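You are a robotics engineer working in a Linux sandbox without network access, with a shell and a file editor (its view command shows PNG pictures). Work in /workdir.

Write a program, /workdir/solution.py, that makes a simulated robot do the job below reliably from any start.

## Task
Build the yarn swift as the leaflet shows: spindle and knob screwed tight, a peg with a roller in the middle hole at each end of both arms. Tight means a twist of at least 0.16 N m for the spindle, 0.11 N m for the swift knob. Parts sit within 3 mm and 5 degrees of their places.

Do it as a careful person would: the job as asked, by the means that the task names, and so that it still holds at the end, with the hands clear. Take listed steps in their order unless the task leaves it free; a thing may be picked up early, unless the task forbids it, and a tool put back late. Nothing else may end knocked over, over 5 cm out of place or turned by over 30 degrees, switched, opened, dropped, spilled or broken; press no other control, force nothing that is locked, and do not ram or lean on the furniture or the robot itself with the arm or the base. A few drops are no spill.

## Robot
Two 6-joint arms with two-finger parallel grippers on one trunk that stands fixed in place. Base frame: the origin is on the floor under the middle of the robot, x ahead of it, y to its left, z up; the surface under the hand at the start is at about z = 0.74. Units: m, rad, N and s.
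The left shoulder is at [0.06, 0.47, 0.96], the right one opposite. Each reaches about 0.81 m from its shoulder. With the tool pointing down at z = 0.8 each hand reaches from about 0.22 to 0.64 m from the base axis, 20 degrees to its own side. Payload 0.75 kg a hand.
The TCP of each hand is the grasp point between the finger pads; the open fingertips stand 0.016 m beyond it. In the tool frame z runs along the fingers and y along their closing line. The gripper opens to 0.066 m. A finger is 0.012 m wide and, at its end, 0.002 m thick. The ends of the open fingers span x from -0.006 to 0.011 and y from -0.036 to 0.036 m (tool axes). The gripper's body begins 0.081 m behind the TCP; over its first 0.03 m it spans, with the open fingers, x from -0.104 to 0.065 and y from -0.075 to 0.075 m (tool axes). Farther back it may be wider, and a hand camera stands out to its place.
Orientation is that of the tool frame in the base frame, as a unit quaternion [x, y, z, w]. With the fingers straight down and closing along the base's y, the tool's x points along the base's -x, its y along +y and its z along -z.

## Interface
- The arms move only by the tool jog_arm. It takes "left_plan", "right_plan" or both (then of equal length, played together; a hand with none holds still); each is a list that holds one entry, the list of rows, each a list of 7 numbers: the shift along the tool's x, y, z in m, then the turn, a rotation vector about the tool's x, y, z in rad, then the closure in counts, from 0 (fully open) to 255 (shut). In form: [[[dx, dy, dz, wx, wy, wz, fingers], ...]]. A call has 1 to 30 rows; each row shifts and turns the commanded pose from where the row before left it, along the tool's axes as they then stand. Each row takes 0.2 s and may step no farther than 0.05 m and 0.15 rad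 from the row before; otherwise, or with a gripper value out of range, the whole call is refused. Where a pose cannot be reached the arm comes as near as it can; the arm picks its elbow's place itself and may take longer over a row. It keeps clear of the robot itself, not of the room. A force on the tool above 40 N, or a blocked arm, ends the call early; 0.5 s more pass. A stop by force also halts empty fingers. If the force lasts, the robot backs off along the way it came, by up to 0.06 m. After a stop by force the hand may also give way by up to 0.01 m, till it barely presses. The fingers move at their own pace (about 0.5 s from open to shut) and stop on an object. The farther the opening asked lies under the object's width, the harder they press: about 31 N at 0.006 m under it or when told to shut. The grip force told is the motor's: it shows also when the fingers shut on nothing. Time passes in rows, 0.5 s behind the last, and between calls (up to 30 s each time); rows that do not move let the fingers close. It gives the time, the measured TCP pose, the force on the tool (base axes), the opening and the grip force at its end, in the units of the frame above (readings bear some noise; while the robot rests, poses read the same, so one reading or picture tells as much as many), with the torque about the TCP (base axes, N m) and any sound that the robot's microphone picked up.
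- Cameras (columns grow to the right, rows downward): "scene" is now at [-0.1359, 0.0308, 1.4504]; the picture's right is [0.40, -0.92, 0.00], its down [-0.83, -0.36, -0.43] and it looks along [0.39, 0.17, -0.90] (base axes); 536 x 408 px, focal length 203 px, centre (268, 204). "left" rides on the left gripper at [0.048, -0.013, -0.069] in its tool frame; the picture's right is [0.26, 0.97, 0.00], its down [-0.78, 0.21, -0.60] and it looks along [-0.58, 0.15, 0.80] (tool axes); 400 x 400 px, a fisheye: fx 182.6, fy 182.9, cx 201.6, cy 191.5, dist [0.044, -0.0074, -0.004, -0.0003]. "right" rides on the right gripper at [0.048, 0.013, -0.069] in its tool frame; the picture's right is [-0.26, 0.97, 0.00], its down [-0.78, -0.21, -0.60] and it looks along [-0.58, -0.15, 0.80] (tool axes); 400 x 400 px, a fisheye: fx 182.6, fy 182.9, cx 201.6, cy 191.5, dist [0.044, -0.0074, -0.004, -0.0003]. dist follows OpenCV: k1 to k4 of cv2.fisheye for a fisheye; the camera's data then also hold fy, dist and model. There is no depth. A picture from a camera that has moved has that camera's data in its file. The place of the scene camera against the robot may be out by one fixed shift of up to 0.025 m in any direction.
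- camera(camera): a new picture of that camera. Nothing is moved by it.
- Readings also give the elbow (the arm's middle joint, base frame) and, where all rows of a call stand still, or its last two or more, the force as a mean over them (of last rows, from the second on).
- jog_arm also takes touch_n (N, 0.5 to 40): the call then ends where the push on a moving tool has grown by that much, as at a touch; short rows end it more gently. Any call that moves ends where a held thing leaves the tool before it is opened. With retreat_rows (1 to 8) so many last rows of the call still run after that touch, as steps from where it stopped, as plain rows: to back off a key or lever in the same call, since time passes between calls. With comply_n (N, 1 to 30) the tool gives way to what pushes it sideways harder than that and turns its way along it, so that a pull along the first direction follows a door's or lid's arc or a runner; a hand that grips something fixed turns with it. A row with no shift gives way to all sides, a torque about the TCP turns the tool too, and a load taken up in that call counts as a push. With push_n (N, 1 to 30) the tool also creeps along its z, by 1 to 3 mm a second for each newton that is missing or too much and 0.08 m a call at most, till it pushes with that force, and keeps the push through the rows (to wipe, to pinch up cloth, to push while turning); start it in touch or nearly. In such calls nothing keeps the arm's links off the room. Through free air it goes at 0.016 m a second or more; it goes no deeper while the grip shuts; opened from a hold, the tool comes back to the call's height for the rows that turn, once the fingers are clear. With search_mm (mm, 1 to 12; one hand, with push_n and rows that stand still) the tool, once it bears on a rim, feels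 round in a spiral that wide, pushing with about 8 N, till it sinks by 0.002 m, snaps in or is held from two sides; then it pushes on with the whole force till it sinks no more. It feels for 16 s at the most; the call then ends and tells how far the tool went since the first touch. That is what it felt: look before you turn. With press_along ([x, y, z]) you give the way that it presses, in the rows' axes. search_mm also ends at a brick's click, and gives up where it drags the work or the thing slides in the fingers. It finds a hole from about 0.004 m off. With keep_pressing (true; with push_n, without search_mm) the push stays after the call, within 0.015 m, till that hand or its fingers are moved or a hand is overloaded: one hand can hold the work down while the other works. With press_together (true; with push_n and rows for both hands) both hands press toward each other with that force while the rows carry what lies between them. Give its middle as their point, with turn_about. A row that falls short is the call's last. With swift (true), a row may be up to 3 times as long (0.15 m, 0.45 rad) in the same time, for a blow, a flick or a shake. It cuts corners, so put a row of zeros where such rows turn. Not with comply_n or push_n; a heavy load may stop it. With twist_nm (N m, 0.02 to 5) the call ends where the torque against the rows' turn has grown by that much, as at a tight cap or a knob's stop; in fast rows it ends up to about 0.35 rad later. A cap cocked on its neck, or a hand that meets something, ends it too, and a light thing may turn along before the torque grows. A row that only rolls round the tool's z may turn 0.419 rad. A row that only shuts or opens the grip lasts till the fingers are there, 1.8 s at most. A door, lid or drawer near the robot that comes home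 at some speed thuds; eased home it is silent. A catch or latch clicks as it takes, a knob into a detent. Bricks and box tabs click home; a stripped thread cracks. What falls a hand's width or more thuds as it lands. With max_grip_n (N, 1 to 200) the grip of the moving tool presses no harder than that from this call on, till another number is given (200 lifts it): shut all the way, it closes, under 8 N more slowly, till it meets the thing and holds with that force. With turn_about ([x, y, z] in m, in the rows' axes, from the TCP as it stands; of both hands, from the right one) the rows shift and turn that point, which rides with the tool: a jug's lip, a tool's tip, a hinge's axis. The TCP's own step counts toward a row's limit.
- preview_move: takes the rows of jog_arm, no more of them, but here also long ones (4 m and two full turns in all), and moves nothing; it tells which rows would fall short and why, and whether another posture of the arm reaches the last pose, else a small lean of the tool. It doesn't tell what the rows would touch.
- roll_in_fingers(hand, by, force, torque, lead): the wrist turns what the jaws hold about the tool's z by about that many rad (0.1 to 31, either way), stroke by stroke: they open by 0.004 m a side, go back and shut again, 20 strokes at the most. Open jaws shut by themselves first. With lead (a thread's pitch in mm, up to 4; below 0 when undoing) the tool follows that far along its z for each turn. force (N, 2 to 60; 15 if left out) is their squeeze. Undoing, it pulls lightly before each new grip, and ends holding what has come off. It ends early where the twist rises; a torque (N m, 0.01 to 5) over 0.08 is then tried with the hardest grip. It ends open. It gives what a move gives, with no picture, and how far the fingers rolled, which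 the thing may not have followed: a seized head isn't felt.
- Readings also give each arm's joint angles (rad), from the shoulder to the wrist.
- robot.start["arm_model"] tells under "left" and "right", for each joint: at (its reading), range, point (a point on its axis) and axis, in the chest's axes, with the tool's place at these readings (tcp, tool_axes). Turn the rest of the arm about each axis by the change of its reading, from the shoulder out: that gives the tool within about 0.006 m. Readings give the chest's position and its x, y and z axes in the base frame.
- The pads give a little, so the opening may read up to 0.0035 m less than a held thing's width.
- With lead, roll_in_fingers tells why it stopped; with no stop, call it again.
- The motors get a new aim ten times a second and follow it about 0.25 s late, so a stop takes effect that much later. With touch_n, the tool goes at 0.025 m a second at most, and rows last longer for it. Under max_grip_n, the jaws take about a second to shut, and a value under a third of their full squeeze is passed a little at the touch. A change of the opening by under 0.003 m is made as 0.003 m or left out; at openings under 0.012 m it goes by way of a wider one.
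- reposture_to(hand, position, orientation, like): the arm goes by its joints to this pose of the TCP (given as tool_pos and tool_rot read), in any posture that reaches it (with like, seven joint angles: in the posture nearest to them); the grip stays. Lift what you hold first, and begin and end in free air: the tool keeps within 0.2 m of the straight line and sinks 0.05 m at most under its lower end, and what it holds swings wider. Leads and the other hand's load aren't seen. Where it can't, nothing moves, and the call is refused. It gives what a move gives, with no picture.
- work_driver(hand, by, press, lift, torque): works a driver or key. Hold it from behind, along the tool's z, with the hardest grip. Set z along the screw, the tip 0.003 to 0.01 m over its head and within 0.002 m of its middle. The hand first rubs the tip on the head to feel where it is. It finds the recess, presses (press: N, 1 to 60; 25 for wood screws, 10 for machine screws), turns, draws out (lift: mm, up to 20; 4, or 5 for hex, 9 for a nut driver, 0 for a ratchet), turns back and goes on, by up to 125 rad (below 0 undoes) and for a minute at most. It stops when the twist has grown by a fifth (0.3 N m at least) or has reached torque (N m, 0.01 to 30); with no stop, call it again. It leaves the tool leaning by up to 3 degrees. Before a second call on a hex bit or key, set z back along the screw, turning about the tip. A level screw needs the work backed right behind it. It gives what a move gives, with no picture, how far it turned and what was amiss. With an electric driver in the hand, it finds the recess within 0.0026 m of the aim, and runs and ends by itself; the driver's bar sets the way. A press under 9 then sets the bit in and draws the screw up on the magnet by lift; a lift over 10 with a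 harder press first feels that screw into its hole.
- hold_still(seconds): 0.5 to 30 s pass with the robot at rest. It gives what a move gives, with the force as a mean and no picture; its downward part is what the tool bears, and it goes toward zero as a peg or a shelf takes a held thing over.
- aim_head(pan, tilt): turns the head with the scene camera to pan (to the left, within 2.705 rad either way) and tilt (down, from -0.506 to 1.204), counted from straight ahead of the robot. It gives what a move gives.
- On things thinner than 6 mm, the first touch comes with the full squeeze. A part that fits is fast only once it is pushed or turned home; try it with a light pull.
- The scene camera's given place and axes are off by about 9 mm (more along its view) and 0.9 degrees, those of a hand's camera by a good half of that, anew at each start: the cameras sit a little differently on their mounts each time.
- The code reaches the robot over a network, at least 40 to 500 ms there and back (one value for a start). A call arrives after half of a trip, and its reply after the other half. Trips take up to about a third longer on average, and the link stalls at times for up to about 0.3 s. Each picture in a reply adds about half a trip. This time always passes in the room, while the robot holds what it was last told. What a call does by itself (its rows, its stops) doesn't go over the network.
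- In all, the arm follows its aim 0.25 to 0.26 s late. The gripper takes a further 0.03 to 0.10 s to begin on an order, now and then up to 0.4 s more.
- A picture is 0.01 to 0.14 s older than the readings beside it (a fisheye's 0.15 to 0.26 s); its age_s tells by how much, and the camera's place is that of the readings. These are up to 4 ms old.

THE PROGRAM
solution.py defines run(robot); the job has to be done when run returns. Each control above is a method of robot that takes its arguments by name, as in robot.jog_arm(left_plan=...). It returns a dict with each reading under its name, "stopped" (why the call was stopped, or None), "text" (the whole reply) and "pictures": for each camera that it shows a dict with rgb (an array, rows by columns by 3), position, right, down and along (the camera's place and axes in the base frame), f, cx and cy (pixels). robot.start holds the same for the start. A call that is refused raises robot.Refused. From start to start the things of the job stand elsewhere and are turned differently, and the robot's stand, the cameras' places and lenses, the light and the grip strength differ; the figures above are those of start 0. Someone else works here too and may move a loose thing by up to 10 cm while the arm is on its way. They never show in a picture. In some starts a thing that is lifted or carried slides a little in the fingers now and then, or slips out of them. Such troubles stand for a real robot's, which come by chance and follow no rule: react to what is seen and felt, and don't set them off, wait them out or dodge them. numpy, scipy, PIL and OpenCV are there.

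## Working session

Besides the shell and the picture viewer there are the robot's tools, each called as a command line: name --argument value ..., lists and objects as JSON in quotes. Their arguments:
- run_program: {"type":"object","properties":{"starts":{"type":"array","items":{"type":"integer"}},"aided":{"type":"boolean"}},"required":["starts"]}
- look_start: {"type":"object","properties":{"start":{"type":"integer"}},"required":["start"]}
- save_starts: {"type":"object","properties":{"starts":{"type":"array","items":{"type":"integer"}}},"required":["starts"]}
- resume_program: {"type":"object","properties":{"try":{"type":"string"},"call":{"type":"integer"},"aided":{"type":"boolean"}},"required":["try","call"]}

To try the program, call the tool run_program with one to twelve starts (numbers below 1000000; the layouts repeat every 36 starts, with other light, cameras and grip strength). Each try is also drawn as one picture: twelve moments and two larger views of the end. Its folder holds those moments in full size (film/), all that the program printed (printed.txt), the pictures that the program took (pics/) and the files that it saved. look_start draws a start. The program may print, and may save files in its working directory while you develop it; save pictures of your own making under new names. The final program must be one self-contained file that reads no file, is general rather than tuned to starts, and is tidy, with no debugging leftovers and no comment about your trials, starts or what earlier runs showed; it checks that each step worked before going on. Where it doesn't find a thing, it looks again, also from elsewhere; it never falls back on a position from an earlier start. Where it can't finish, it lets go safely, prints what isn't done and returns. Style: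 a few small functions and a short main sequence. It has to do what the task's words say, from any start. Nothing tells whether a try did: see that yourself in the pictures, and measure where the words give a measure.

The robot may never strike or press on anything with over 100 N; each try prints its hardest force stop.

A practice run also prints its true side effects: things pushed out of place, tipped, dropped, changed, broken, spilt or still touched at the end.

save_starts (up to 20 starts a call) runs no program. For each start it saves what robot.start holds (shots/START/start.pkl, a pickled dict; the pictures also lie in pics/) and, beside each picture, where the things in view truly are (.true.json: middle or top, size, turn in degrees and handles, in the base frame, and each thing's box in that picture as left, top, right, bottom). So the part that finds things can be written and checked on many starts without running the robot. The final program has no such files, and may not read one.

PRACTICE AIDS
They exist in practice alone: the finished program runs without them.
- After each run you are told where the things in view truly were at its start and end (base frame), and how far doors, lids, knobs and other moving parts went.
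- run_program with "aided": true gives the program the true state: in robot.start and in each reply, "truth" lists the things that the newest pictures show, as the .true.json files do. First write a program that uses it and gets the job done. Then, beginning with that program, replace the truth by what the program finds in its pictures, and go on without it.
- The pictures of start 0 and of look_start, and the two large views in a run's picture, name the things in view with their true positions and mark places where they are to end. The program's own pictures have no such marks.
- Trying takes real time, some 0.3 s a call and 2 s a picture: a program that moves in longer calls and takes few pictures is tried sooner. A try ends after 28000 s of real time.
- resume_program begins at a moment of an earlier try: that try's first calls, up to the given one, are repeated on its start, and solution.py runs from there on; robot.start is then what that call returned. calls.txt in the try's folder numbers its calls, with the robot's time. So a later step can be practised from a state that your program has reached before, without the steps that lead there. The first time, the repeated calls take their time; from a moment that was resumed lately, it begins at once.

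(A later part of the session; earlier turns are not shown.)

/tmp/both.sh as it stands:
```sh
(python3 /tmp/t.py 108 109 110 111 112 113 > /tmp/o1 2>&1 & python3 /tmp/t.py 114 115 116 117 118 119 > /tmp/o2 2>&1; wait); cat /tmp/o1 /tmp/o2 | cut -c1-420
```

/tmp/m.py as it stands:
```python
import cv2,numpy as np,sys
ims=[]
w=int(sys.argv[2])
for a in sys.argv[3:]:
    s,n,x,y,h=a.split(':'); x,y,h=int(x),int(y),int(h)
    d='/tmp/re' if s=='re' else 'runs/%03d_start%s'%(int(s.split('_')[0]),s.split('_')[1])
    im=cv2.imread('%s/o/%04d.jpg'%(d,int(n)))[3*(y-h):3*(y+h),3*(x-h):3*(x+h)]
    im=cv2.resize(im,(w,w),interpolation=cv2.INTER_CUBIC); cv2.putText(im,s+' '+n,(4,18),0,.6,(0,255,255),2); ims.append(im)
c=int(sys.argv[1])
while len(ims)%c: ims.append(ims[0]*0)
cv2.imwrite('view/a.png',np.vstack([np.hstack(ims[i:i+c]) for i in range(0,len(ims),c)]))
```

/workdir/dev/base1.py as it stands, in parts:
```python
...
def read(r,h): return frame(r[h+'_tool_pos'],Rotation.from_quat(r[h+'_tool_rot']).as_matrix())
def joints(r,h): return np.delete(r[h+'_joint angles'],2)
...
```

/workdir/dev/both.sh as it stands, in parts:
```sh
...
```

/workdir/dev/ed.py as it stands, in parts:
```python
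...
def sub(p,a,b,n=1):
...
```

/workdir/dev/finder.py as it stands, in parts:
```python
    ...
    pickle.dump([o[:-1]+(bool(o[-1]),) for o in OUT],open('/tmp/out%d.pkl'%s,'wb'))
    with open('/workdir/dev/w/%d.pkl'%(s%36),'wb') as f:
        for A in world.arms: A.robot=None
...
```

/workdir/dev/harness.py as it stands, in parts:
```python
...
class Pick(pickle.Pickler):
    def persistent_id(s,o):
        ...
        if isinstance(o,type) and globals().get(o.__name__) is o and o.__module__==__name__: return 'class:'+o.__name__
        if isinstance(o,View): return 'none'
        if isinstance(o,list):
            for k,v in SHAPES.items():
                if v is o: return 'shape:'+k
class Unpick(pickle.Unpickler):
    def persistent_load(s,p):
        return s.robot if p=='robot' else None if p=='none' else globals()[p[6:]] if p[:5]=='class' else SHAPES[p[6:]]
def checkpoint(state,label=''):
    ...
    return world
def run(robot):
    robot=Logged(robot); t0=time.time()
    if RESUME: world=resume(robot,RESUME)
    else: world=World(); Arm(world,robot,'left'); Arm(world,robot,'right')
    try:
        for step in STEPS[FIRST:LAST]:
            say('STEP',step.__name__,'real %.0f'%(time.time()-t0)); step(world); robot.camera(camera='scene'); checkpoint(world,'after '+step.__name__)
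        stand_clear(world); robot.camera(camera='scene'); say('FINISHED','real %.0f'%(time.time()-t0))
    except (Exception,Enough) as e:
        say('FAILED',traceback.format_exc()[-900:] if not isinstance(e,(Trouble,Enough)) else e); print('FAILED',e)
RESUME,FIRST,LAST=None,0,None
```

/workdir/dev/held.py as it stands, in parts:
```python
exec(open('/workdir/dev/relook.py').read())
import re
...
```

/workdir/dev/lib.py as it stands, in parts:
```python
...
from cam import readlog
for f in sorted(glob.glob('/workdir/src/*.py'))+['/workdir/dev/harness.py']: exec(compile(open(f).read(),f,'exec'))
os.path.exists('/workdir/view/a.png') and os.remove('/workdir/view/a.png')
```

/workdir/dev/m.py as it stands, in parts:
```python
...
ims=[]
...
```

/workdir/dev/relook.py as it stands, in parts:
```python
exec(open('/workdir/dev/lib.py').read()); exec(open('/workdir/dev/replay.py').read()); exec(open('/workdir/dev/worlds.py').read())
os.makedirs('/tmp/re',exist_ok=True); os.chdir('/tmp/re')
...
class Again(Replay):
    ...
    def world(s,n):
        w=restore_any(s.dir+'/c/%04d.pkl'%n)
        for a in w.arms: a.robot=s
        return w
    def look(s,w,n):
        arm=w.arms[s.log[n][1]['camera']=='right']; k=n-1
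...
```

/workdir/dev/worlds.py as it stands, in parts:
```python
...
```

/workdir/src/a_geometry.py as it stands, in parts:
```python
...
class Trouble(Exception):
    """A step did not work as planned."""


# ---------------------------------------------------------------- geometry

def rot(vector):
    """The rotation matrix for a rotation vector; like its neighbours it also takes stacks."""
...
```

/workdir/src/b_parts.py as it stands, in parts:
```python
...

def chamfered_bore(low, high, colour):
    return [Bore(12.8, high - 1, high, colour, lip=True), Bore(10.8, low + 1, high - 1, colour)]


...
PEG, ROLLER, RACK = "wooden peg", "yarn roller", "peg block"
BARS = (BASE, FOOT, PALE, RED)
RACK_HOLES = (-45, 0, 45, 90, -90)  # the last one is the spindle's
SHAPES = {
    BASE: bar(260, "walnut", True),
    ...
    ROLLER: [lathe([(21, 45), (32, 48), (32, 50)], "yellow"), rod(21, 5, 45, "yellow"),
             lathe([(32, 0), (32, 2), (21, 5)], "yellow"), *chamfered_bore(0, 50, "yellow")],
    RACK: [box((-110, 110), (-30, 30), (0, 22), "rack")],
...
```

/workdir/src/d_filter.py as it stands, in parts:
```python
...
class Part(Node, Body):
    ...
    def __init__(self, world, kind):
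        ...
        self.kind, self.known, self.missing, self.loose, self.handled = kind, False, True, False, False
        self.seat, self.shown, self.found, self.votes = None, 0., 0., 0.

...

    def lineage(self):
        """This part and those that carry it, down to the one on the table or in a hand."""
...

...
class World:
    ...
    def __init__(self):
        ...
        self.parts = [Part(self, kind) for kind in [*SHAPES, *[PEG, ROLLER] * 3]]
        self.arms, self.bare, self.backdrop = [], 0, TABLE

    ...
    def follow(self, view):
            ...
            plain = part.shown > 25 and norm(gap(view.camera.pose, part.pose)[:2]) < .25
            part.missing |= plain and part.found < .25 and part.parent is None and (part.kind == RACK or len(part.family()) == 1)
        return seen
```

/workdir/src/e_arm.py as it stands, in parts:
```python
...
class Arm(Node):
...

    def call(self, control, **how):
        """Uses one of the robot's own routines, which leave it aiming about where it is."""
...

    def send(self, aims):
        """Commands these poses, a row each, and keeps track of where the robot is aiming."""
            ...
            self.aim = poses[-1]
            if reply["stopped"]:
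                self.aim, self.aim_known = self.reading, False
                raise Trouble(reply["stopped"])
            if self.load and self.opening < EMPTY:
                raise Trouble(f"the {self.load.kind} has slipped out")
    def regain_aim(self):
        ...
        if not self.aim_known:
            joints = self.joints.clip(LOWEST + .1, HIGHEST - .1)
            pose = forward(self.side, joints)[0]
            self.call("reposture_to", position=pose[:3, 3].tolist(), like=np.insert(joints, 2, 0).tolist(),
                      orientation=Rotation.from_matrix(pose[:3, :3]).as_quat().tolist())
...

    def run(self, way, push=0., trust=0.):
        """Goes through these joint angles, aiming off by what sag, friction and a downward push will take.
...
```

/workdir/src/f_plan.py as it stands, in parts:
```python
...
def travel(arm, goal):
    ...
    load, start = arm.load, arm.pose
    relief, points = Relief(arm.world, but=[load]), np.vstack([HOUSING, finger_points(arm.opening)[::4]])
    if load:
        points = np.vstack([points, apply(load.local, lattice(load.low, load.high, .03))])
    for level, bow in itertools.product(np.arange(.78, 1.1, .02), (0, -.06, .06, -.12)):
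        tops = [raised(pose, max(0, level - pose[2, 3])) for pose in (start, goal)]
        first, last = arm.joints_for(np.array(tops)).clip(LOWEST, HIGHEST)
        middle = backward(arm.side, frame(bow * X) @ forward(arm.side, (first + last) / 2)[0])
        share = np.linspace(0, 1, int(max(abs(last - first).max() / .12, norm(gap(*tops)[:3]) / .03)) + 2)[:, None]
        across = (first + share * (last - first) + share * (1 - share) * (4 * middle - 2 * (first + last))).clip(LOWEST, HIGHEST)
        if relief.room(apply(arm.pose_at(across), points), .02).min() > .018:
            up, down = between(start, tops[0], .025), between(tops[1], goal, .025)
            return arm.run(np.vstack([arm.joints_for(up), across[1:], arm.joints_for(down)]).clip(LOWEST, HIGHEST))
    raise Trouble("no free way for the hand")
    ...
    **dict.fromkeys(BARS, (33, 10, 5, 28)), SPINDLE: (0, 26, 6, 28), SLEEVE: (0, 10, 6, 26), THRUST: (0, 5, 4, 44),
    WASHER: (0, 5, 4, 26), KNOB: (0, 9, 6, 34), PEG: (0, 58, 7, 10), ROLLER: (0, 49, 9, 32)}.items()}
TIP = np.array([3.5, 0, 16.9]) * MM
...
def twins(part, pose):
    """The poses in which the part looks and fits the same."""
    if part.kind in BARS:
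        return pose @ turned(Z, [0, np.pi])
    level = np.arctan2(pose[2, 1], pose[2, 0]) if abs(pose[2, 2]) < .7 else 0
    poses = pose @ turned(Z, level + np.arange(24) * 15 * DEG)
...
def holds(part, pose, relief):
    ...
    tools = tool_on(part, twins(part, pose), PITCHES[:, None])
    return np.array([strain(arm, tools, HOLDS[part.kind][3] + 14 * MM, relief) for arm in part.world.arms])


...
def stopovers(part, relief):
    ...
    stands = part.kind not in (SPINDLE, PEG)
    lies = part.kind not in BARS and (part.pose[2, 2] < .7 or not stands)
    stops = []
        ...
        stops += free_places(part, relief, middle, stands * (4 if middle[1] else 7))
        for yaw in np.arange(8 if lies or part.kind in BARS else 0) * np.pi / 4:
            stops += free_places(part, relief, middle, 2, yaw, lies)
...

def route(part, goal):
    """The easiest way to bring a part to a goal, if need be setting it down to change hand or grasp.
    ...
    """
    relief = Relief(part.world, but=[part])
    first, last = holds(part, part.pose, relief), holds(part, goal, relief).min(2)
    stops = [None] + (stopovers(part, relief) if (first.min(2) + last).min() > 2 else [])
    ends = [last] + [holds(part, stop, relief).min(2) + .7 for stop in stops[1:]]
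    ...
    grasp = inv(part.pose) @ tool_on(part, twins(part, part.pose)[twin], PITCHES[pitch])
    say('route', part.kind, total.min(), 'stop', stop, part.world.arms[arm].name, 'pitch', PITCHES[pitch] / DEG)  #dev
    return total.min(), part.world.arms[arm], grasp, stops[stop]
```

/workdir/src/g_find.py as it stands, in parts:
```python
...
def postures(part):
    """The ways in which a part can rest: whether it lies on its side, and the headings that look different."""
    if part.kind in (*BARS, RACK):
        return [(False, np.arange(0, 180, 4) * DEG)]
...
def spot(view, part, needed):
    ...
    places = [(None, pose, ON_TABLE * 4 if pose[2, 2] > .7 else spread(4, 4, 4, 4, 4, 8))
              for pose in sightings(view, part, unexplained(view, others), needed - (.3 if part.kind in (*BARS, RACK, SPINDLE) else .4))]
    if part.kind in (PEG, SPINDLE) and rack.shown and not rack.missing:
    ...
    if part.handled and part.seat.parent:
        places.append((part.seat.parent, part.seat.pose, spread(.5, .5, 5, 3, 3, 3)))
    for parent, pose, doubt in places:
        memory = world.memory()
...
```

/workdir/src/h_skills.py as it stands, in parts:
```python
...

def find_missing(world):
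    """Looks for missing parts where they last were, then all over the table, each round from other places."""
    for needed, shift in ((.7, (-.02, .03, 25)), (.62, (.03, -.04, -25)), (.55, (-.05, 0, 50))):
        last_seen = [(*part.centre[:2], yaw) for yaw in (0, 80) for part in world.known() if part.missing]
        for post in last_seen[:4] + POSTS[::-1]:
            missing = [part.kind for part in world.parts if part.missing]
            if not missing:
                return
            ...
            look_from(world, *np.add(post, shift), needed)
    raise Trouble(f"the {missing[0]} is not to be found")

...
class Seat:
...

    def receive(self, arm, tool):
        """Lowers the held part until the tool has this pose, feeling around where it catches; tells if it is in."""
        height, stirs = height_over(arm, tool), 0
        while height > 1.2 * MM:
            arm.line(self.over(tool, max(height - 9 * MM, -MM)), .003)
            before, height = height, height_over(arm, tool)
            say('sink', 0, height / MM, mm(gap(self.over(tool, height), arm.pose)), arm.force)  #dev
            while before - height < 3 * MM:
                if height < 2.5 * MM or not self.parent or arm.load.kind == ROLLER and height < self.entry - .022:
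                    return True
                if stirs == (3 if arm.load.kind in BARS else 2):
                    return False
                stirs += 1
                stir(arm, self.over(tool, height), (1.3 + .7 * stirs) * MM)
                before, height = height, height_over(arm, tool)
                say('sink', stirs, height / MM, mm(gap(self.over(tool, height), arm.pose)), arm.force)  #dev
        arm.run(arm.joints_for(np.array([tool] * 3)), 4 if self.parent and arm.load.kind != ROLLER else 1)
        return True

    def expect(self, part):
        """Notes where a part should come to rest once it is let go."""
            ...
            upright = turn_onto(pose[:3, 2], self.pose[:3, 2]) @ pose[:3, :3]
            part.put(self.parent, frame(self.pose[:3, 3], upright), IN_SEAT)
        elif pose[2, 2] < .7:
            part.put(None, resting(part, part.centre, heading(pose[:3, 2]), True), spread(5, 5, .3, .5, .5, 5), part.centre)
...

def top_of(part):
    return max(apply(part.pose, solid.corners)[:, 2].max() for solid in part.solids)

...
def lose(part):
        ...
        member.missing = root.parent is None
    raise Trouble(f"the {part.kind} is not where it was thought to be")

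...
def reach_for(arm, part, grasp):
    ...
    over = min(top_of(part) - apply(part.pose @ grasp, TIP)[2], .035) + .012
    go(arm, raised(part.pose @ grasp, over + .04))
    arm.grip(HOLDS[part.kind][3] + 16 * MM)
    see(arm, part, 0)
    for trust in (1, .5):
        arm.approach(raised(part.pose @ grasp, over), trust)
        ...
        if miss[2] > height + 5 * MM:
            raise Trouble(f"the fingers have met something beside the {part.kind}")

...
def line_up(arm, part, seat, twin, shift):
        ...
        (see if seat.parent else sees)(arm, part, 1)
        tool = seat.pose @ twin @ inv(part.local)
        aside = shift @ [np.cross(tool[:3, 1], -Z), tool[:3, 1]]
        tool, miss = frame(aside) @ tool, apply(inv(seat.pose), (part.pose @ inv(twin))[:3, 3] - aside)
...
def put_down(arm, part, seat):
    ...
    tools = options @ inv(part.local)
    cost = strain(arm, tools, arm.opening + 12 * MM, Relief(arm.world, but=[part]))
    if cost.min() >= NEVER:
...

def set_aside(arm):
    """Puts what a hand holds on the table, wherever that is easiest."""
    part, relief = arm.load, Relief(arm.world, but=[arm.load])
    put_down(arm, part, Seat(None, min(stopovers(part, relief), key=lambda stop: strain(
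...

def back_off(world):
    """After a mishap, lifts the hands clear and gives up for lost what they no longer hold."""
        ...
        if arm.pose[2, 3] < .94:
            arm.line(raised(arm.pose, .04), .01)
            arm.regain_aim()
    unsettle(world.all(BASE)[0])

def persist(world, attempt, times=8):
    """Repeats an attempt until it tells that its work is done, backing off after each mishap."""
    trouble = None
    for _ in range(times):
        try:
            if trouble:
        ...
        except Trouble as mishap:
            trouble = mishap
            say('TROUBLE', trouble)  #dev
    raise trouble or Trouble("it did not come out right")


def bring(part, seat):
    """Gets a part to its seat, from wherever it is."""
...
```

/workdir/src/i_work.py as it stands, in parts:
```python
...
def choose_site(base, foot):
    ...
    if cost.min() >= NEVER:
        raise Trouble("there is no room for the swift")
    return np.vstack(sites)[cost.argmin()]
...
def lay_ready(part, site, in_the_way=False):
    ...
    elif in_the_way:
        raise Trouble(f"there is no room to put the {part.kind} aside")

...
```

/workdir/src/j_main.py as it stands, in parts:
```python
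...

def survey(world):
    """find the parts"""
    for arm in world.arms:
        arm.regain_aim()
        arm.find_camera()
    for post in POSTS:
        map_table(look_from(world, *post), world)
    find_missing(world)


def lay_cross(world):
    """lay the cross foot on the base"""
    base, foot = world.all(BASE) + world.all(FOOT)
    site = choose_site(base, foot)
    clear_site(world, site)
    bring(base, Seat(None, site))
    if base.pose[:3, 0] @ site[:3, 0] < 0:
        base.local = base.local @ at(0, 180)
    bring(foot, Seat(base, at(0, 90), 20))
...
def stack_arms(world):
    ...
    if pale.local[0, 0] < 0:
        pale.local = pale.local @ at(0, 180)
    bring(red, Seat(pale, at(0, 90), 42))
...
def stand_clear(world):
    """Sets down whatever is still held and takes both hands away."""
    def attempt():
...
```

View /workdir/view/a.png

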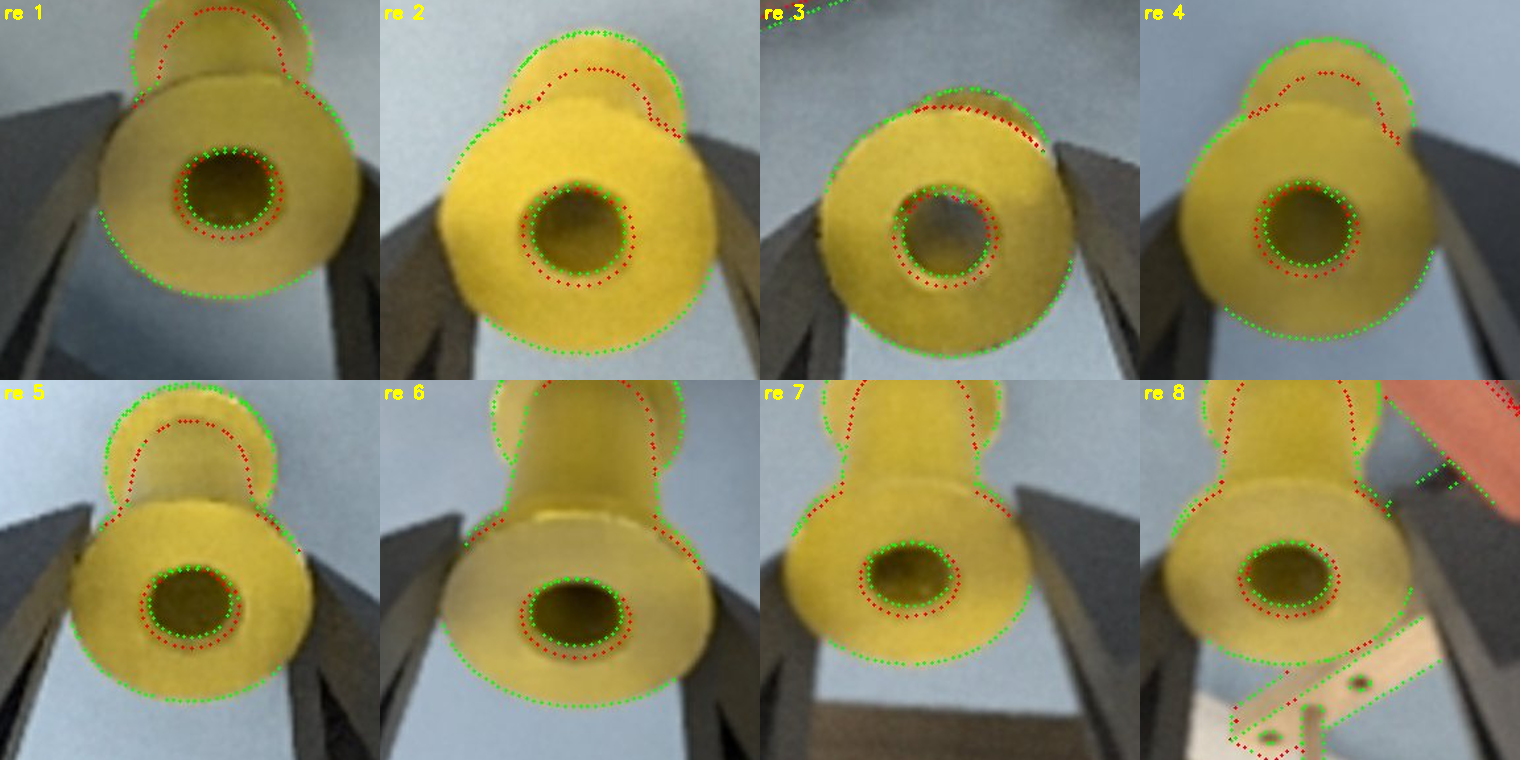

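```bash
cd /workdir && for k in "spindle" "wooden peg" "yarn roller"; do echo -n "$k: "; grep -h "route $k" runs/036*/log.txt | grep "stop 0" | awk '{print $(NF-2),$NF}' | sort | uniq -c | tr -s ' \n' ' '; echo; done; W=130 dev/l 36 129 150 168 | grep -v "CHECK\|at grasp" | sed 's/^\[\([0-9]*\) [0-9]*\]/\1/'; grep -E "^\[165 " runs/036_start129/log.txt | grep SEEN | cut -c1-100; python3 dev/ov.py 036_start129 2 600 158 165
```

```text
spindle:  1 left -10.0 1 left -20.0 8 left 0.0 5 left 45.0 1 right -55.0 1 right 45.0 
wooden peg:  3 left -20.0 2 left -28.0 16 right -10.0 3 right -20.0 3 right -28.0 1 right -35.0 
yarn roller:  2 left -10.0 3 left -20.0 5 left 0.0 1 left 10.0 1 left 180.0 1 left 20.0 8 right -10.0 3 right -20.0 1 right -28.0 4 right 10.0 1 right 20.0 
153 GRIP swift base 27.3
157 LINE UP [-1.7 -1.3 34.8] [-0. 0.2 -0. ]
159 LINE UP [-0.1 -0.9 11.4] [0.2 0.1 -0.2]
160 sink 0 0.974 [-0.9 1.8 0. 0.1 0.2 -0.1] [-1.9 0.5 0.7]
165 TROUBLE the swift base is not where it was thought to be
166 MISSING ['swift base']
[165 333] SEEN base:298/0.33 spindle:22/0.96 washer:58/0.83 knob:32/1.00 roller:94/0.96 block:100/1.
[165 333] SEEN base:298/0.30 spindle:21/1.00 washer:55/0.85 knob:33/1.00 roller:91/0.94 block:100/1.
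[165 333] SEEN base:298/0.35 spindle:21/1.00 washer:58/0.85 knob:33/1.00 roller:94/0.94 block:99/1.0
[165 333] NOT SEEN swift base 297.726 [0.0, 0.0, 0.23][ WARN:0@0.013] global loadsave.cpp:275 findDecoder imread_('runs/036_start129/o/0158.jpg'): can't open/read file: check file path/integrity
Traceback (most recent call last):
  File "/workdir/dev/ov.py", line 10, in <module>
    im=cv2.resize(im,(w,w*im.shape[0]//im.shape[1]),interpolation=cv2.INTER_AREA); cv2.putText(im,n,(4,22),0,.8,(0,255,255),2); ims.append(im)
                          ^^^^^^^^
AttributeError: 'NoneType' object has no attribute 'shape'
```

View /workdir/view/a.png

```text
The path /workdir/view/a.png does not exist. Please provide a valid path.
```

```bash
cd /workdir && python3 dev/m.py 2 650 36_129:159:210:140:140 36_129:165:210:140:140
```

```text
(no output)
```

View /workdir/view/a.png

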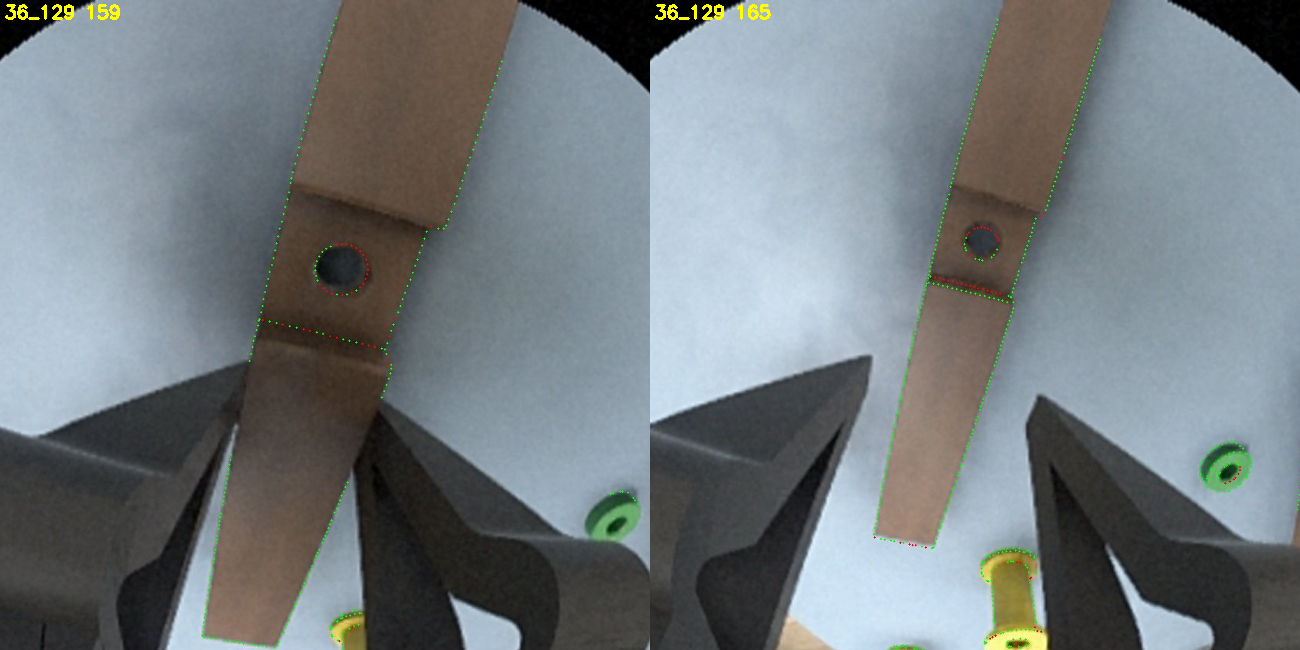

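```bash
cd /workdir && cat > /tmp/e.py <<'E'
import sys; sys.path.insert(0,'/workdir/dev')
from ed import *
sub('b_','''def chamfered_bore(low, high, colour):
    return [Bore(12.8, high - 1, high, colour, lip=True), Bore(10.8, low + 1, high - 1, colour)]''','''def chamfered_bore(low, high, colour, diameter=10.8, lip=1.):
    return [Bore(diameter + 2 * lip, high - lip, high, colour, lip=True), Bore(diameter, low + lip, high - lip, colour)]''')
sub('b_','chamfered_bore(0, 50, "yellow")','chamfered_bore(0, 50, "yellow", 11, 1.4)')
# arm
sub('e_','''            if reply["stopped"]:
                self.aim, self.aim_known = self.reading, False
                raise Trouble(reply["stopped"])
''','''            if reply["stopped"] or "out of reach" in reply["text"] or norm(gap(self.aim, self.reading)[:3]) > .07:
                self.aim, self.aim_known = self.reading, False
                raise Trouble(reply["stopped"] or "the hand fell short of its aim")
''')
sub('e_','joints = self.joints.clip(LOWEST + .1, HIGHEST - .1)','joints = self.joints.clip(LOWEST + .15, HIGHEST - .1)')
# travel
sub('f_','''    relief, points = Relief(arm.world, but=[load]), np''','''    relief, points = Relief(arm.world, but=load.family() if load else ()), np''')
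sub('f_','''    for level, bow in itertools.product(np.arange(.78, 1.1, .02), (0, -.06, .06, -.12)):
''','''    lowest = LOWEST.copy()
    lowest[2] = np.clip(min(arm.joints[2], arm.joints_for(goal)[2]), LOWEST[2], .7)  # the elbow stays bent
    unsure = any(part.missing for part in arm.world.parts)
    for level, bow in itertools.product(np.arange(.9 if unsure else .78, 1.1, .02), (0, -.06, .06, -.12)):
''')
sub('f_','arm.joints_for(np.array(tops)).clip(LOWEST, HIGHEST)','arm.joints_for(np.array(tops)).clip(lowest, HIGHEST)')
sub('f_','(4 * middle - 2 * (first + last))).clip(LOWEST, HIGHEST)','(4 * middle - 2 * (first + last))).clip(lowest, HIGHEST)')
sub('f_','arm.joints_for(down)]).clip(LOWEST, HIGHEST))','arm.joints_for(down)]).clip(lowest, HIGHEST))')
# rack as a movable thing
sub('f_','ROLLER: (0, 49, 9, 32)}.items()}','ROLLER: (0, 49, 9, 32),\n    RACK: (-33, 18, 8, 60)}.items()}')
sub('f_','''    if part.kind in BARS:
        return pose @ turned(Z, [0, np.pi])
''','''    if part.kind in OBLONG:
        return pose @ turned(Z, [0, np.pi] if part.kind in BARS else [0])
''')
sub('b_','BARS = (BASE, FOOT, PALE, RED)\n','BARS = (BASE, FOOT, PALE, RED)\nOBLONG = (*BARS, RACK)\n')
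for f in ('g_','i_'):
    p=path(f); s=open(p).read(); open(p,'w').write(s.replace('(*BARS, RACK, SPINDLE)','(*OBLONG, SPINDLE)').replace('(*BARS, RACK)','OBLONG'))
sub('f_','lies = part.kind not in BARS and','lies = part.kind not in OBLONG and')
sub('f_','8 if lies or part.kind in BARS else 0','8 if lies or part.kind in OBLONG else 0')
sub('f_','''    return np.array([strain(arm, tools, HOLDS[part.kind][3] + 14 * MM, relief) for arm in part.world.arms])
''','''    end_on = np.interp(PITCHES / DEG, (-20, 10), (0, .5))[:, None] * (part.kind in (PEG, ROLLER))  # as the camera sees it
    return np.array([strain(arm, tools, HOLDS[part.kind][3] + 14 * MM, relief) + end_on for arm in part.world.arms])
''')
sub('f_','def route(part, goal):','def route(part, goal, without=()):')
sub('f_','''    relief = Relief(part.world, but=[part])
    first, last = holds(part, part.pose, relief), holds(part, goal, relief).min(2)
''','''    world = part.world
    relief = Relief(world, but=[*part.family(), *without])
    first, last = holds(part, part.pose, relief), holds(part, goal, relief).min(2)
    first += world.random.random(first.shape) * max(world.mishaps - 1, 0)  # what keeps failing is tried another way
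''')
sub('f_','''part.world.arms[arm].name, 'pitch', PITCHES[pitch] / DEG)  #dev
    return total.min(), part.world.arms[arm]''','''world.arms[arm].name, 'pitch', PITCHES[pitch] / DEG)  #dev
    return total.min(), world.arms[arm]''')
sub('d_','self.arms, self.bare, self.backdrop = [], 0, TABLE','self.arms, self.bare, self.backdrop, self.mishaps = [], 0, TABLE, 0')
sub('h_','''    trouble = None
    for _ in range(times):
''','''    trouble, world.mishaps = None, 0
    for _ in range(times):
''')
sub('h_','            trouble = mishap\n','            trouble, world.mishaps = mishap, world.mishaps + 1\n')
# receive
span('h_','    def receive(self, arm, tool):','        arm.run(arm.joints_for(np.array([tool] * 3))','''    def receive(self, arm, tool):
        """Lowers the held part until the tool has this pose, feeling around where it catches.

        Tells if it is in, or so far in that it slides home by itself.
        """
        roller, height, stirs = arm.load.kind == ROLLER, height_over(arm, tool), 0
        guided = max(self.entry - (40 if roller else 8) * MM, 2.5 * MM) if self.parent else np.inf
        while height > 1.2 * MM:
            step = min(9 * MM, height + MM)
            arm.line(self.over(tool, height - step), .003)
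            before, height = height, height_over(arm, tool)
            say('sink', 0, height / MM, mm(gap(self.over(tool, height), arm.pose)), arm.force)  #dev
            while before - height < .45 * step:
                if height < guided or stirs == 3:
                    return height < guided
                stirs += 1
                stir(arm, self.over(tool, height + MM), (3 + 2 * stirs if roller else 1.5 + stirs) * MM)
                before, height = height, height_over(arm, tool)
                say('sink', stirs, height / MM, mm(gap(self.over(tool, height), arm.pose)), arm.force)  #dev
''')
sub('h_','4 if self.parent and arm.load.kind != ROLLER else 1','4 if self.parent and not roller else 1')
sub('h_','''            part.put(self.parent, frame(self.pose[:3, 3], upright), IN_SEAT)
''','''            part.put(self.parent, frame(self.pose[:3, 3], upright), IN_SEAT + abs(self.miss(part)[2]) * np.eye(6)[2] / 2)
''')
sub('h_','''def top_of(part):
    return max(apply(part.pose, solid.corners)[:, 2].max() for solid in part.solids)''','''def top_of(part):
    return max(apply(part.pose, solid.corners)[:, 2].max() for solid in part.solids)''')
sub('h_','arm.opening + 12 * MM, Relief(arm.world, but=[part]))','arm.opening + 12 * MM, Relief(arm.world, but=part.family()))')
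sub('h_','Relief(arm.world, but=[arm.load])','Relief(arm.world, but=arm.load.family())')
sub('h_','''            arm.line(raised(arm.pose, .04), .01)
            arm.regain_aim()
''','''            arm.run(arm.joints_for(raised(arm.pose, [.01, .02, .03, .04])).clip(LOWEST + .15, HIGHEST))
        arm.regain_aim()
''')
span('h_','def bring(part, seat):',None,'''def make_way(part, goal):
    """Moves aside as little as it takes for a hand to get at a part."""
    world = part.world
    block = world.all(RACK)[0].family() * (part.lineage()[-1].kind != RACK)
    small = [other for other in world.known(but=[part]) if other.parent is None and other.kind not in OBLONG]
    for others in (small, block, small + block):
        cost, arm, grasp, _ = route(part, goal, without=others)
        if cost < NEVER:
            break
    else:
        raise Trouble(f"no hand can get the {part.kind} to its place")
    points = apply(part.pose @ grasp, np.vstack([HOUSING, finger_points(WIDE)]))
    hand = Body([Solid(points[points[:, 2] < TABLE + .11] / MM, "finger", step=999)], np.eye(4))
    for other in others:
        if other.parent is None and Relief(world, but=world.known(but=other.family())).room(points, .01) < 4 * MM:
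            relief = Relief(world, but=other.family(), more=[hand])
            first = holds(other, other.pose, Relief(world, but=other.family())).min(2)
            say('MAKE WAY', other.kind)  #dev
            bring(other, easiest(stopovers(other, relief), lambda place: (first + holds(other, place, relief).min(2)).min()))


def bring(part, seat):
    """Gets a part to its seat, from wherever it is, and the peg block back if that had to make way."""
    world, part.seat, goals = part.world, seat, []
    block, homes = world.all(RACK)[0], []

    def attempt():
        if part.parent not in world.arms:
            find_missing(world)
            if seat.has(part):
                return True
            cost, arm, grasp, stop = route(part, seat.pose)
            if cost >= NEVER:
                homes.append(Seat(None, block.pose))
                return make_way(part, seat.pose)
            goals[:] = [seat if stop is None else Seat(None, stop)] * 3
            take(arm, part, grasp)
        if goals:
            put_down(part.parent, part, goals.pop())
        else:
            set_aside(part.parent)
        return seat.has(part)

    persist(world, attempt, 12)
    if homes and part is not block:
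        bring(block, homes[0])
    checkpoint(world, 'done ' + part.kind)  #dev


''')
span('h_','def set_aside(arm):','def back_off','''def easiest(places, cost):
    if not places:
        raise Trouble("there is no room on the table")
    return Seat(None, min(places, key=cost))


def set_aside(arm):
    """Puts what a hand holds on the table, wherever that is easiest."""
    part, relief = arm.load, Relief(arm.world, but=arm.load.family())
    put_down(arm, part, easiest(stopovers(part, relief), lambda place: strain(
        arm, twins(part, place) @ inv(part.local), arm.opening + 12 * MM, relief).min()))


''')
sub('g_','''        places.append((part.seat.parent, part.seat.pose, spread(.5, .5, 5, 3, 3, 3)))
''','''        places += [(part.seat.parent, part.seat.over(part.seat.pose, share * part.seat.entry), spread(1, 1, 6, lean, lean, 3))
                   for share, lean in ((0, 3), (.45, 3), (.9, 14))]
''')
sub('j_','''    find_missing(world)


def lay_cross''','''    find_missing(world)
    block = world.all(RACK)[0]
    if sum(peg.local[0, 3] for peg in world.all(PEG)) < 0:
        block.turn_round()


def lay_cross''')
sub('j_','base.local = base.local @ at(0, 180)','base.turn_round()')
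sub('j_','pale.local = pale.local @ at(0, 180)','pale.turn_round()')
sub('d_','''    def lineage(self):''','''    def turn_round(self):
        """Counts a symmetric part's ends the other way round."""
        self.local = self.local @ turned(Z, np.pi)
        for child in self.world.parts:
            if child.parent is self:
                child.local = turned(Z, np.pi) @ child.local

    def lineage(self):''')
E
python3 /tmp/e.py; cat > dev/dry.py <<'E'
exec(open('/workdir/dev/lib.py').read()); exec(open('/workdir/dev/replay.py').read()); exec(open('/workdir/dev/worlds.py').read())
DEV.save=False; os.chdir('/tmp')
short=lambda k: k.split()[0][:3] if k in(PALE,RED,THRUST) else k.split()[-1][:3]
def say(*a):
    if a[0]=='SITE': O.append('site %.1f %s'%(a[1],a[2][[0,1,5]].round()))
    if a[0]=='ASIDE': O.append('A')
    if a[0]=='route': DEV.cost=a[2]
    if a[0]=='MAKE WAY': O.append('WAY')
    if a[0]=='TROUBLE': raise Enough(a[1])
def take(arm,part,grasp): part.put(arm,part.pose,GRIPPED); DEV.arm=arm
def put_down(arm,part,seat):
    part.put(seat.parent,seat.pose,ON_TABLE)
    if seat.parent is None and part.kind!=BASE or DEV.cost>1.5: O.append('%s:%s%.1f'%(short(part.kind),arm.name[0],DEV.cost))
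def checkpoint(*a): pass
def screw_tight(arm,part,home,**k): part.local=at(home)
def press(peg,seat): peg.local=seat.local; return True
def turn_arms(arm,pale,yaw): pale.local=at(64,yaw/DEG)
for s in map(int,sys.argv[1:]):
    f='/workdir/dev/w/%d.pkl'%s
    world=restore_any(f) if os.path.exists(f) else truth_world(s); O=[]; t=time.process_time()
    if not all(p.known for p in world.parts): start_number=lambda:s; from_truth2=None; world=truth_world(s)
    for p in world.parts:
        if not p.known: p.put(None,resting(p,np.array([.23,-.1 if p.kind!=KNOB else -.3]),0,p.kind==SPINDLE),ON_TABLE)
        if p.kind==PEG or p.kind==SPINDLE and p.pose[2,2]>.7: p.put(world.all(RACK)[0],p.pose,ON_TABLE)
        p.missing=False
    world.mishaps=0
    if sum(peg.local[0, 3] for peg in world.all(PEG)) < 0: world.all(RACK)[0].turn_round()
    try:
        for step in STEPS[1:]: step(world)
    except (Trouble,Enough) as e: O.append('!!'+str(e))
    print(s,'%.0fs'%(time.process_time()-t),*O,flush=True)
E
bash dev/both.sh dry 2 13 14 20 3 5 6 12
```

```text
2 14s site 0.3 [ 400.  108. -155.] A spi:l3.3 spi:r0.9 spi:r4.5 thr:r1.6 A WAY blo:r1.2 was:r4.1 was:l0.2 blo:r1.2 kno:r1.9
13 18s site 0.3 [ 400.  117. -103.] WAY blo:r1.4 spi:r11.7 spi:l4.8 spi:l3.2 blo:r1.4 sle:l2.0 A was:r0.0 A rol:r0.5 kno:r1.9
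14 9s site 0.3 [ 420.  156. -118.] spi:l16.3 spi:l3.3 A was:r8.7 was:l0.0 A kno:r0.4 rol:r1.7
20 8s site 0.0 [ 420.  127. -132.] spi:r7.9 spi:l4.2 A was:r1.0 kno:r2.4 rol:r1.5
3 9s site 1.3 [ 400.  234. -118.] spi:l9.9 spi:l7.8 sle:r1.4 thr:r1.5 A was:r0.4
5 11s site 0.5 [ 400.  156. -110.] A rol:l0.5 spi:l6.9 spi:l3.2 thr:r1.6 A was:r0.8 A kno:r0.2 peg:l2.2 peg:r1.7
6 9s site 1.2 [ 420.  205. -118.] A thr:l0.0 spi:l6.0 spi:l3.3 A was:r0.5 A kno:r0.3
12 9s site 2.5 [ 400.  214. -103.] A thr:l0.3 spi:l5.6 spi:l3.2 A was:l0.2 A kno:r0.0
```

```bash
cd /workdir && cat > /tmp/e.py <<'E'
import sys; sys.path.insert(0,'/workdir/dev')
from ed import *
sub('a_','''    """A step did not work as planned."""
''','''    """A step did not work as planned."""


class DeadEnd(Exception):
    """Trying again will not help."""
''')
sub('g_','raise Trouble(f"the {missing[0]}','raise DeadEnd(f"the {missing[0]}') if 0 else None
sub('h_','raise Trouble(f"the {missing[0]}','raise DeadEnd(f"the {missing[0]}')
sub('h_','raise Trouble(f"no hand can','raise DeadEnd(f"no hand can')
sub('h_','raise Trouble("there is no room on','raise DeadEnd("there is no room on')
sub('h_','raise trouble or Trouble("it did not come out right")','raise DeadEnd(trouble or "it does not come out right")')
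sub('i_','raise Trouble("there is no room for','raise DeadEnd("there is no room for')
sub('i_','raise Trouble(f"there is no room to','raise DeadEnd(f"there is no room to')
sub('d_','self.arms, self.bare, self.backdrop, self.mishaps = [], 0, TABLE, 0','self.arms, self.bare, self.backdrop = [], 0, TABLE')
sub('d_','self.seat, self.shown, self.found, self.votes = None, 0., 0., 0.','self.seat, self.shown, self.found, self.votes, self.mishaps = None, 0., 0., 0., 0')
sub('h_','    trouble, world.mishaps = None, 0\n','    trouble = None\n')
sub('h_','            trouble, world.mishaps = mishap, world.mishaps + 1\n','            trouble = mishap\n')
sub('f_','max(world.mishaps - 1, 0)','max(part.mishaps - 1, 0)')
sub('h_','''    raise Trouble(f"the {part.kind} is not where''','''    part.mishaps += 1
    raise Trouble(f"the {part.kind} is not where''')
sub('h_','''            raise Trouble(f"the fingers have met''','''            part.mishaps += 1
            raise Trouble(f"the fingers have met''')
sub('h_','''    go(arm, raised(part.pose @ grasp, over + .04))
    arm.grip(HOLDS[part.kind][3] + 16 * MM)
''','''    arm.grip(HOLDS[part.kind][3] + 16 * MM)
    go(arm, raised(part.pose @ grasp, over + .04))
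''')
sub('h_','return max(apply(part.pose, solid.corners)[:, 2].max() for solid in part.solids)','return max(apply(member.pose, solid.corners)[:, 2].max() for member in part.family() for solid in member.solids)')
sub('d_','''            part.missing |= plain and part.found < .25 and part.parent is None and (part.kind == RACK or len(part.family()) == 1)
''','''            vouched = part.kind != RACK and any(member.found > .5 for member in part.family())
            part.missing |= plain and part.found < .25 and part.parent is None and not vouched
''')
sub('h_','''        tool = seat.pose @ twin @ inv(part.local)
        aside''','''        if seat.parent and seat.parent.lineage()[-1].missing:
            raise Trouble("the swift is not where it was")
        tool = seat.pose @ twin @ inv(part.local)
        aside''')
span('e_','    def call(self, control','    def send(','')
span('e_','''            self.call("reposture_to"''','    def run(self','''            try:
                self.take_in(self.robot.reposture_to(
                    hand=self.name, position=pose[:3, 3].tolist(), like=np.insert(joints, 2, 0).tolist(),
                    orientation=Rotation.from_matrix(pose[:3, :3]).as_quat().tolist()))
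            except self.robot.Refused as refusal:
                raise Trouble(refusal) from None
            self.aim, self.aim_known = pose, True

''')
span('j_','def survey(world):','    block = world.all(RACK)[0]','''def survey(world):
    """find the parts"""
    posts = list(POSTS)

    def attempt():
        while posts:
            map_table(look_from(world, *posts.pop(0)), world)
        find_missing(world)
        return True

    for arm in world.arms:
        arm.regain_aim()
        arm.find_camera()
    persist(world, attempt)
''')
open('/workdir/src/j_main.py','a').write('''def run(robot):
    world, undone = World(), list(STEPS)
    for name in ("left", "right"):
        Arm(world, robot, name)
    try:
        try:
            while undone:
                undone[0](world)
                del undone[0]
        finally:
            stand_clear(world)
    except (Trouble, DeadEnd, robot.Refused) as reason:
        print(f"Stopped: {reason}. Not done:", "; ".join(step.__doc__ for step in undone or [stand_clear]))
''')
sub('j_','"""Sets down whatever is still held and takes both hands away."""','"""set down whatever is still held and take the hands away"""')
sub('dev/harness.py','(Trouble,Enough)','(Trouble,DeadEnd,Enough)')
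sub('dev/dry.py','(Trouble,Enough)','(Trouble,DeadEnd,Enough)')
sub('dev/dry.py','        p.missing=False\n','        p.missing=False; p.mishaps=0\n')
sub('dev/relook.py','        for a in w.arms: a.robot=s\n','        for a in w.arms: a.robot=s\n        for p in w.parts: p.mishaps=0\n')
# smaller checkpoints: the maps are stored once
sub('dev/harness.py','''        if isinstance(o,View): return 'none'
''','''        if isinstance(o,View): return 'none'
        if isinstance(o,np.ndarray) and o.shape==GRID and getattr(DEV,'share',0):
            f=os.path.abspath('c/map%08x.npy'%__import__('zlib').crc32(o.tobytes()))
            os.path.exists(f) or np.save(f,o.astype(np.float32)); return 'map:'+f
''')
sub('dev/harness.py',"else globals()[p[6:]] if","else np.load(p[4:]) if p[:4]=='map:' else globals()[p[6:]] if")
sub('dev/harness.py',"    robot=Logged(robot); t0=time.time()","    robot=Logged(robot); t0=time.time(); DEV.share=1")
E
python3 /tmp/e.py; tail -22 src/j_main.py; bash dev/both.sh dry $(seq 24 35)
```

```text
            park(arm)
        return True

    persist(world, attempt, 3)


STEPS = [survey, lay_cross, fit_spindle, stack_arms, fit_knob, fit_pegs, fit_rollers]


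def run(robot):
    world, undone = World(), list(STEPS)
    for name in ("left", "right"):
        Arm(world, robot, name)
    try:
        try:
            while undone:
                undone[0](world)
                del undone[0]
        finally:
            stand_clear(world)
    except (Trouble, DeadEnd, robot.Refused) as reason:
        print(f"Stopped: {reason}. Not done:", "; ".join(step.__doc__ for step in undone or [stand_clear]))
24 16s site 0.4 [400. 137. -95.] bas:l1.5 WAY blo:r0.1 spi:r5.6 spi:r3.9 blo:r0.1 A was:r0.3 kno:r2.9
25 8s site 0.7 [ 400.  175. -103.] A spi:l0.5 spi:l4.1 A was:r0.0 A kno:r1.5
26 8s site 0.8 [ 420.  127. -125.] A thr:l0.0 A sle:l0.0 spi:l3.0 A was:r0.7 kno:r2.4
27 7s site 0.0 [ 420.  127. -125.] spi:r3.5 sle:r1.5 A was:l1.1 kno:r2.4
28 9s site 1.4 [420. 195. -88.] A rol:l0.5 spi:l5.5 spi:l3.7 sle:r1.4 A was:r0.0 A kno:r1.2
29 14s site 1.3 [ 400.  195. -110.] A rol:l0.5 spi:l4.9 spi:l3.2 A was:r0.3 A kno:r1.0 peg:l4.9 peg:r3.5 peg:r2.2
30 18s site 1.9 [ 420.  301. -132.] A thr:l0.0 WAY blo:l5.3 spi:l3.5 blo:l0.4 sle:l2.0 A was:r0.1 A kno:r1.7
31 8s site 2.3 [430. 330. -95.] spi:l5.7 spi:l3.6 A kno:r1.2 rol:r2.3
32 8s site 1.2 [ 420.  234. -103.] A spi:l0.2 spi:l3.7 sle:r1.5 A kno:r1.2 peg:l1.6 rol:r1.5
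33 13s site 1.3 [ 400.  156. -132.] A rol:l0.5 A thr:l0.0 spi:l5.8 spi:l3.4 A was:l1.6 A kno:r1.1 peg:l2.8 peg:r2.1
34 8s site 0.0 [ 420.  117. -110.] !!no hand can get the spindle to its place
35 9s site 1.3 [ 420.  214. -118.] A sle:l0.0 spi:l1.9 thr:r1.5 A kno:r1.2 peg:l1.6 peg:l5.8 peg:l2.5
```

```bash
cd /workdir && wc -l src/*.py dev/harness.py && df -h . | tail -1 && cat dev/mk.sh
```

```text
  101 src/a_geometry.py
  133 src/b_parts.py
  201 src/c_vision.py
  179 src/d_filter.py
  196 src/e_arm.py
  188 src/f_plan.py
  149 src/g_find.py
  369 src/h_skills.py
  227 src/i_work.py
  111 src/j_main.py
  104 dev/harness.py
 1958 total
/dev/vda        252G   20G   62G  24% /
#!/bin/bash
# dev build: sources + harness + given experiment
cd /workdir; (echo "import os; os.environ['OPENBLAS_NUM_THREADS']='1'"; cat src/*.py dev/harness.py "$@") > solution.py; python3 -c "import ast;ast.parse(open('solution.py').read())"
```

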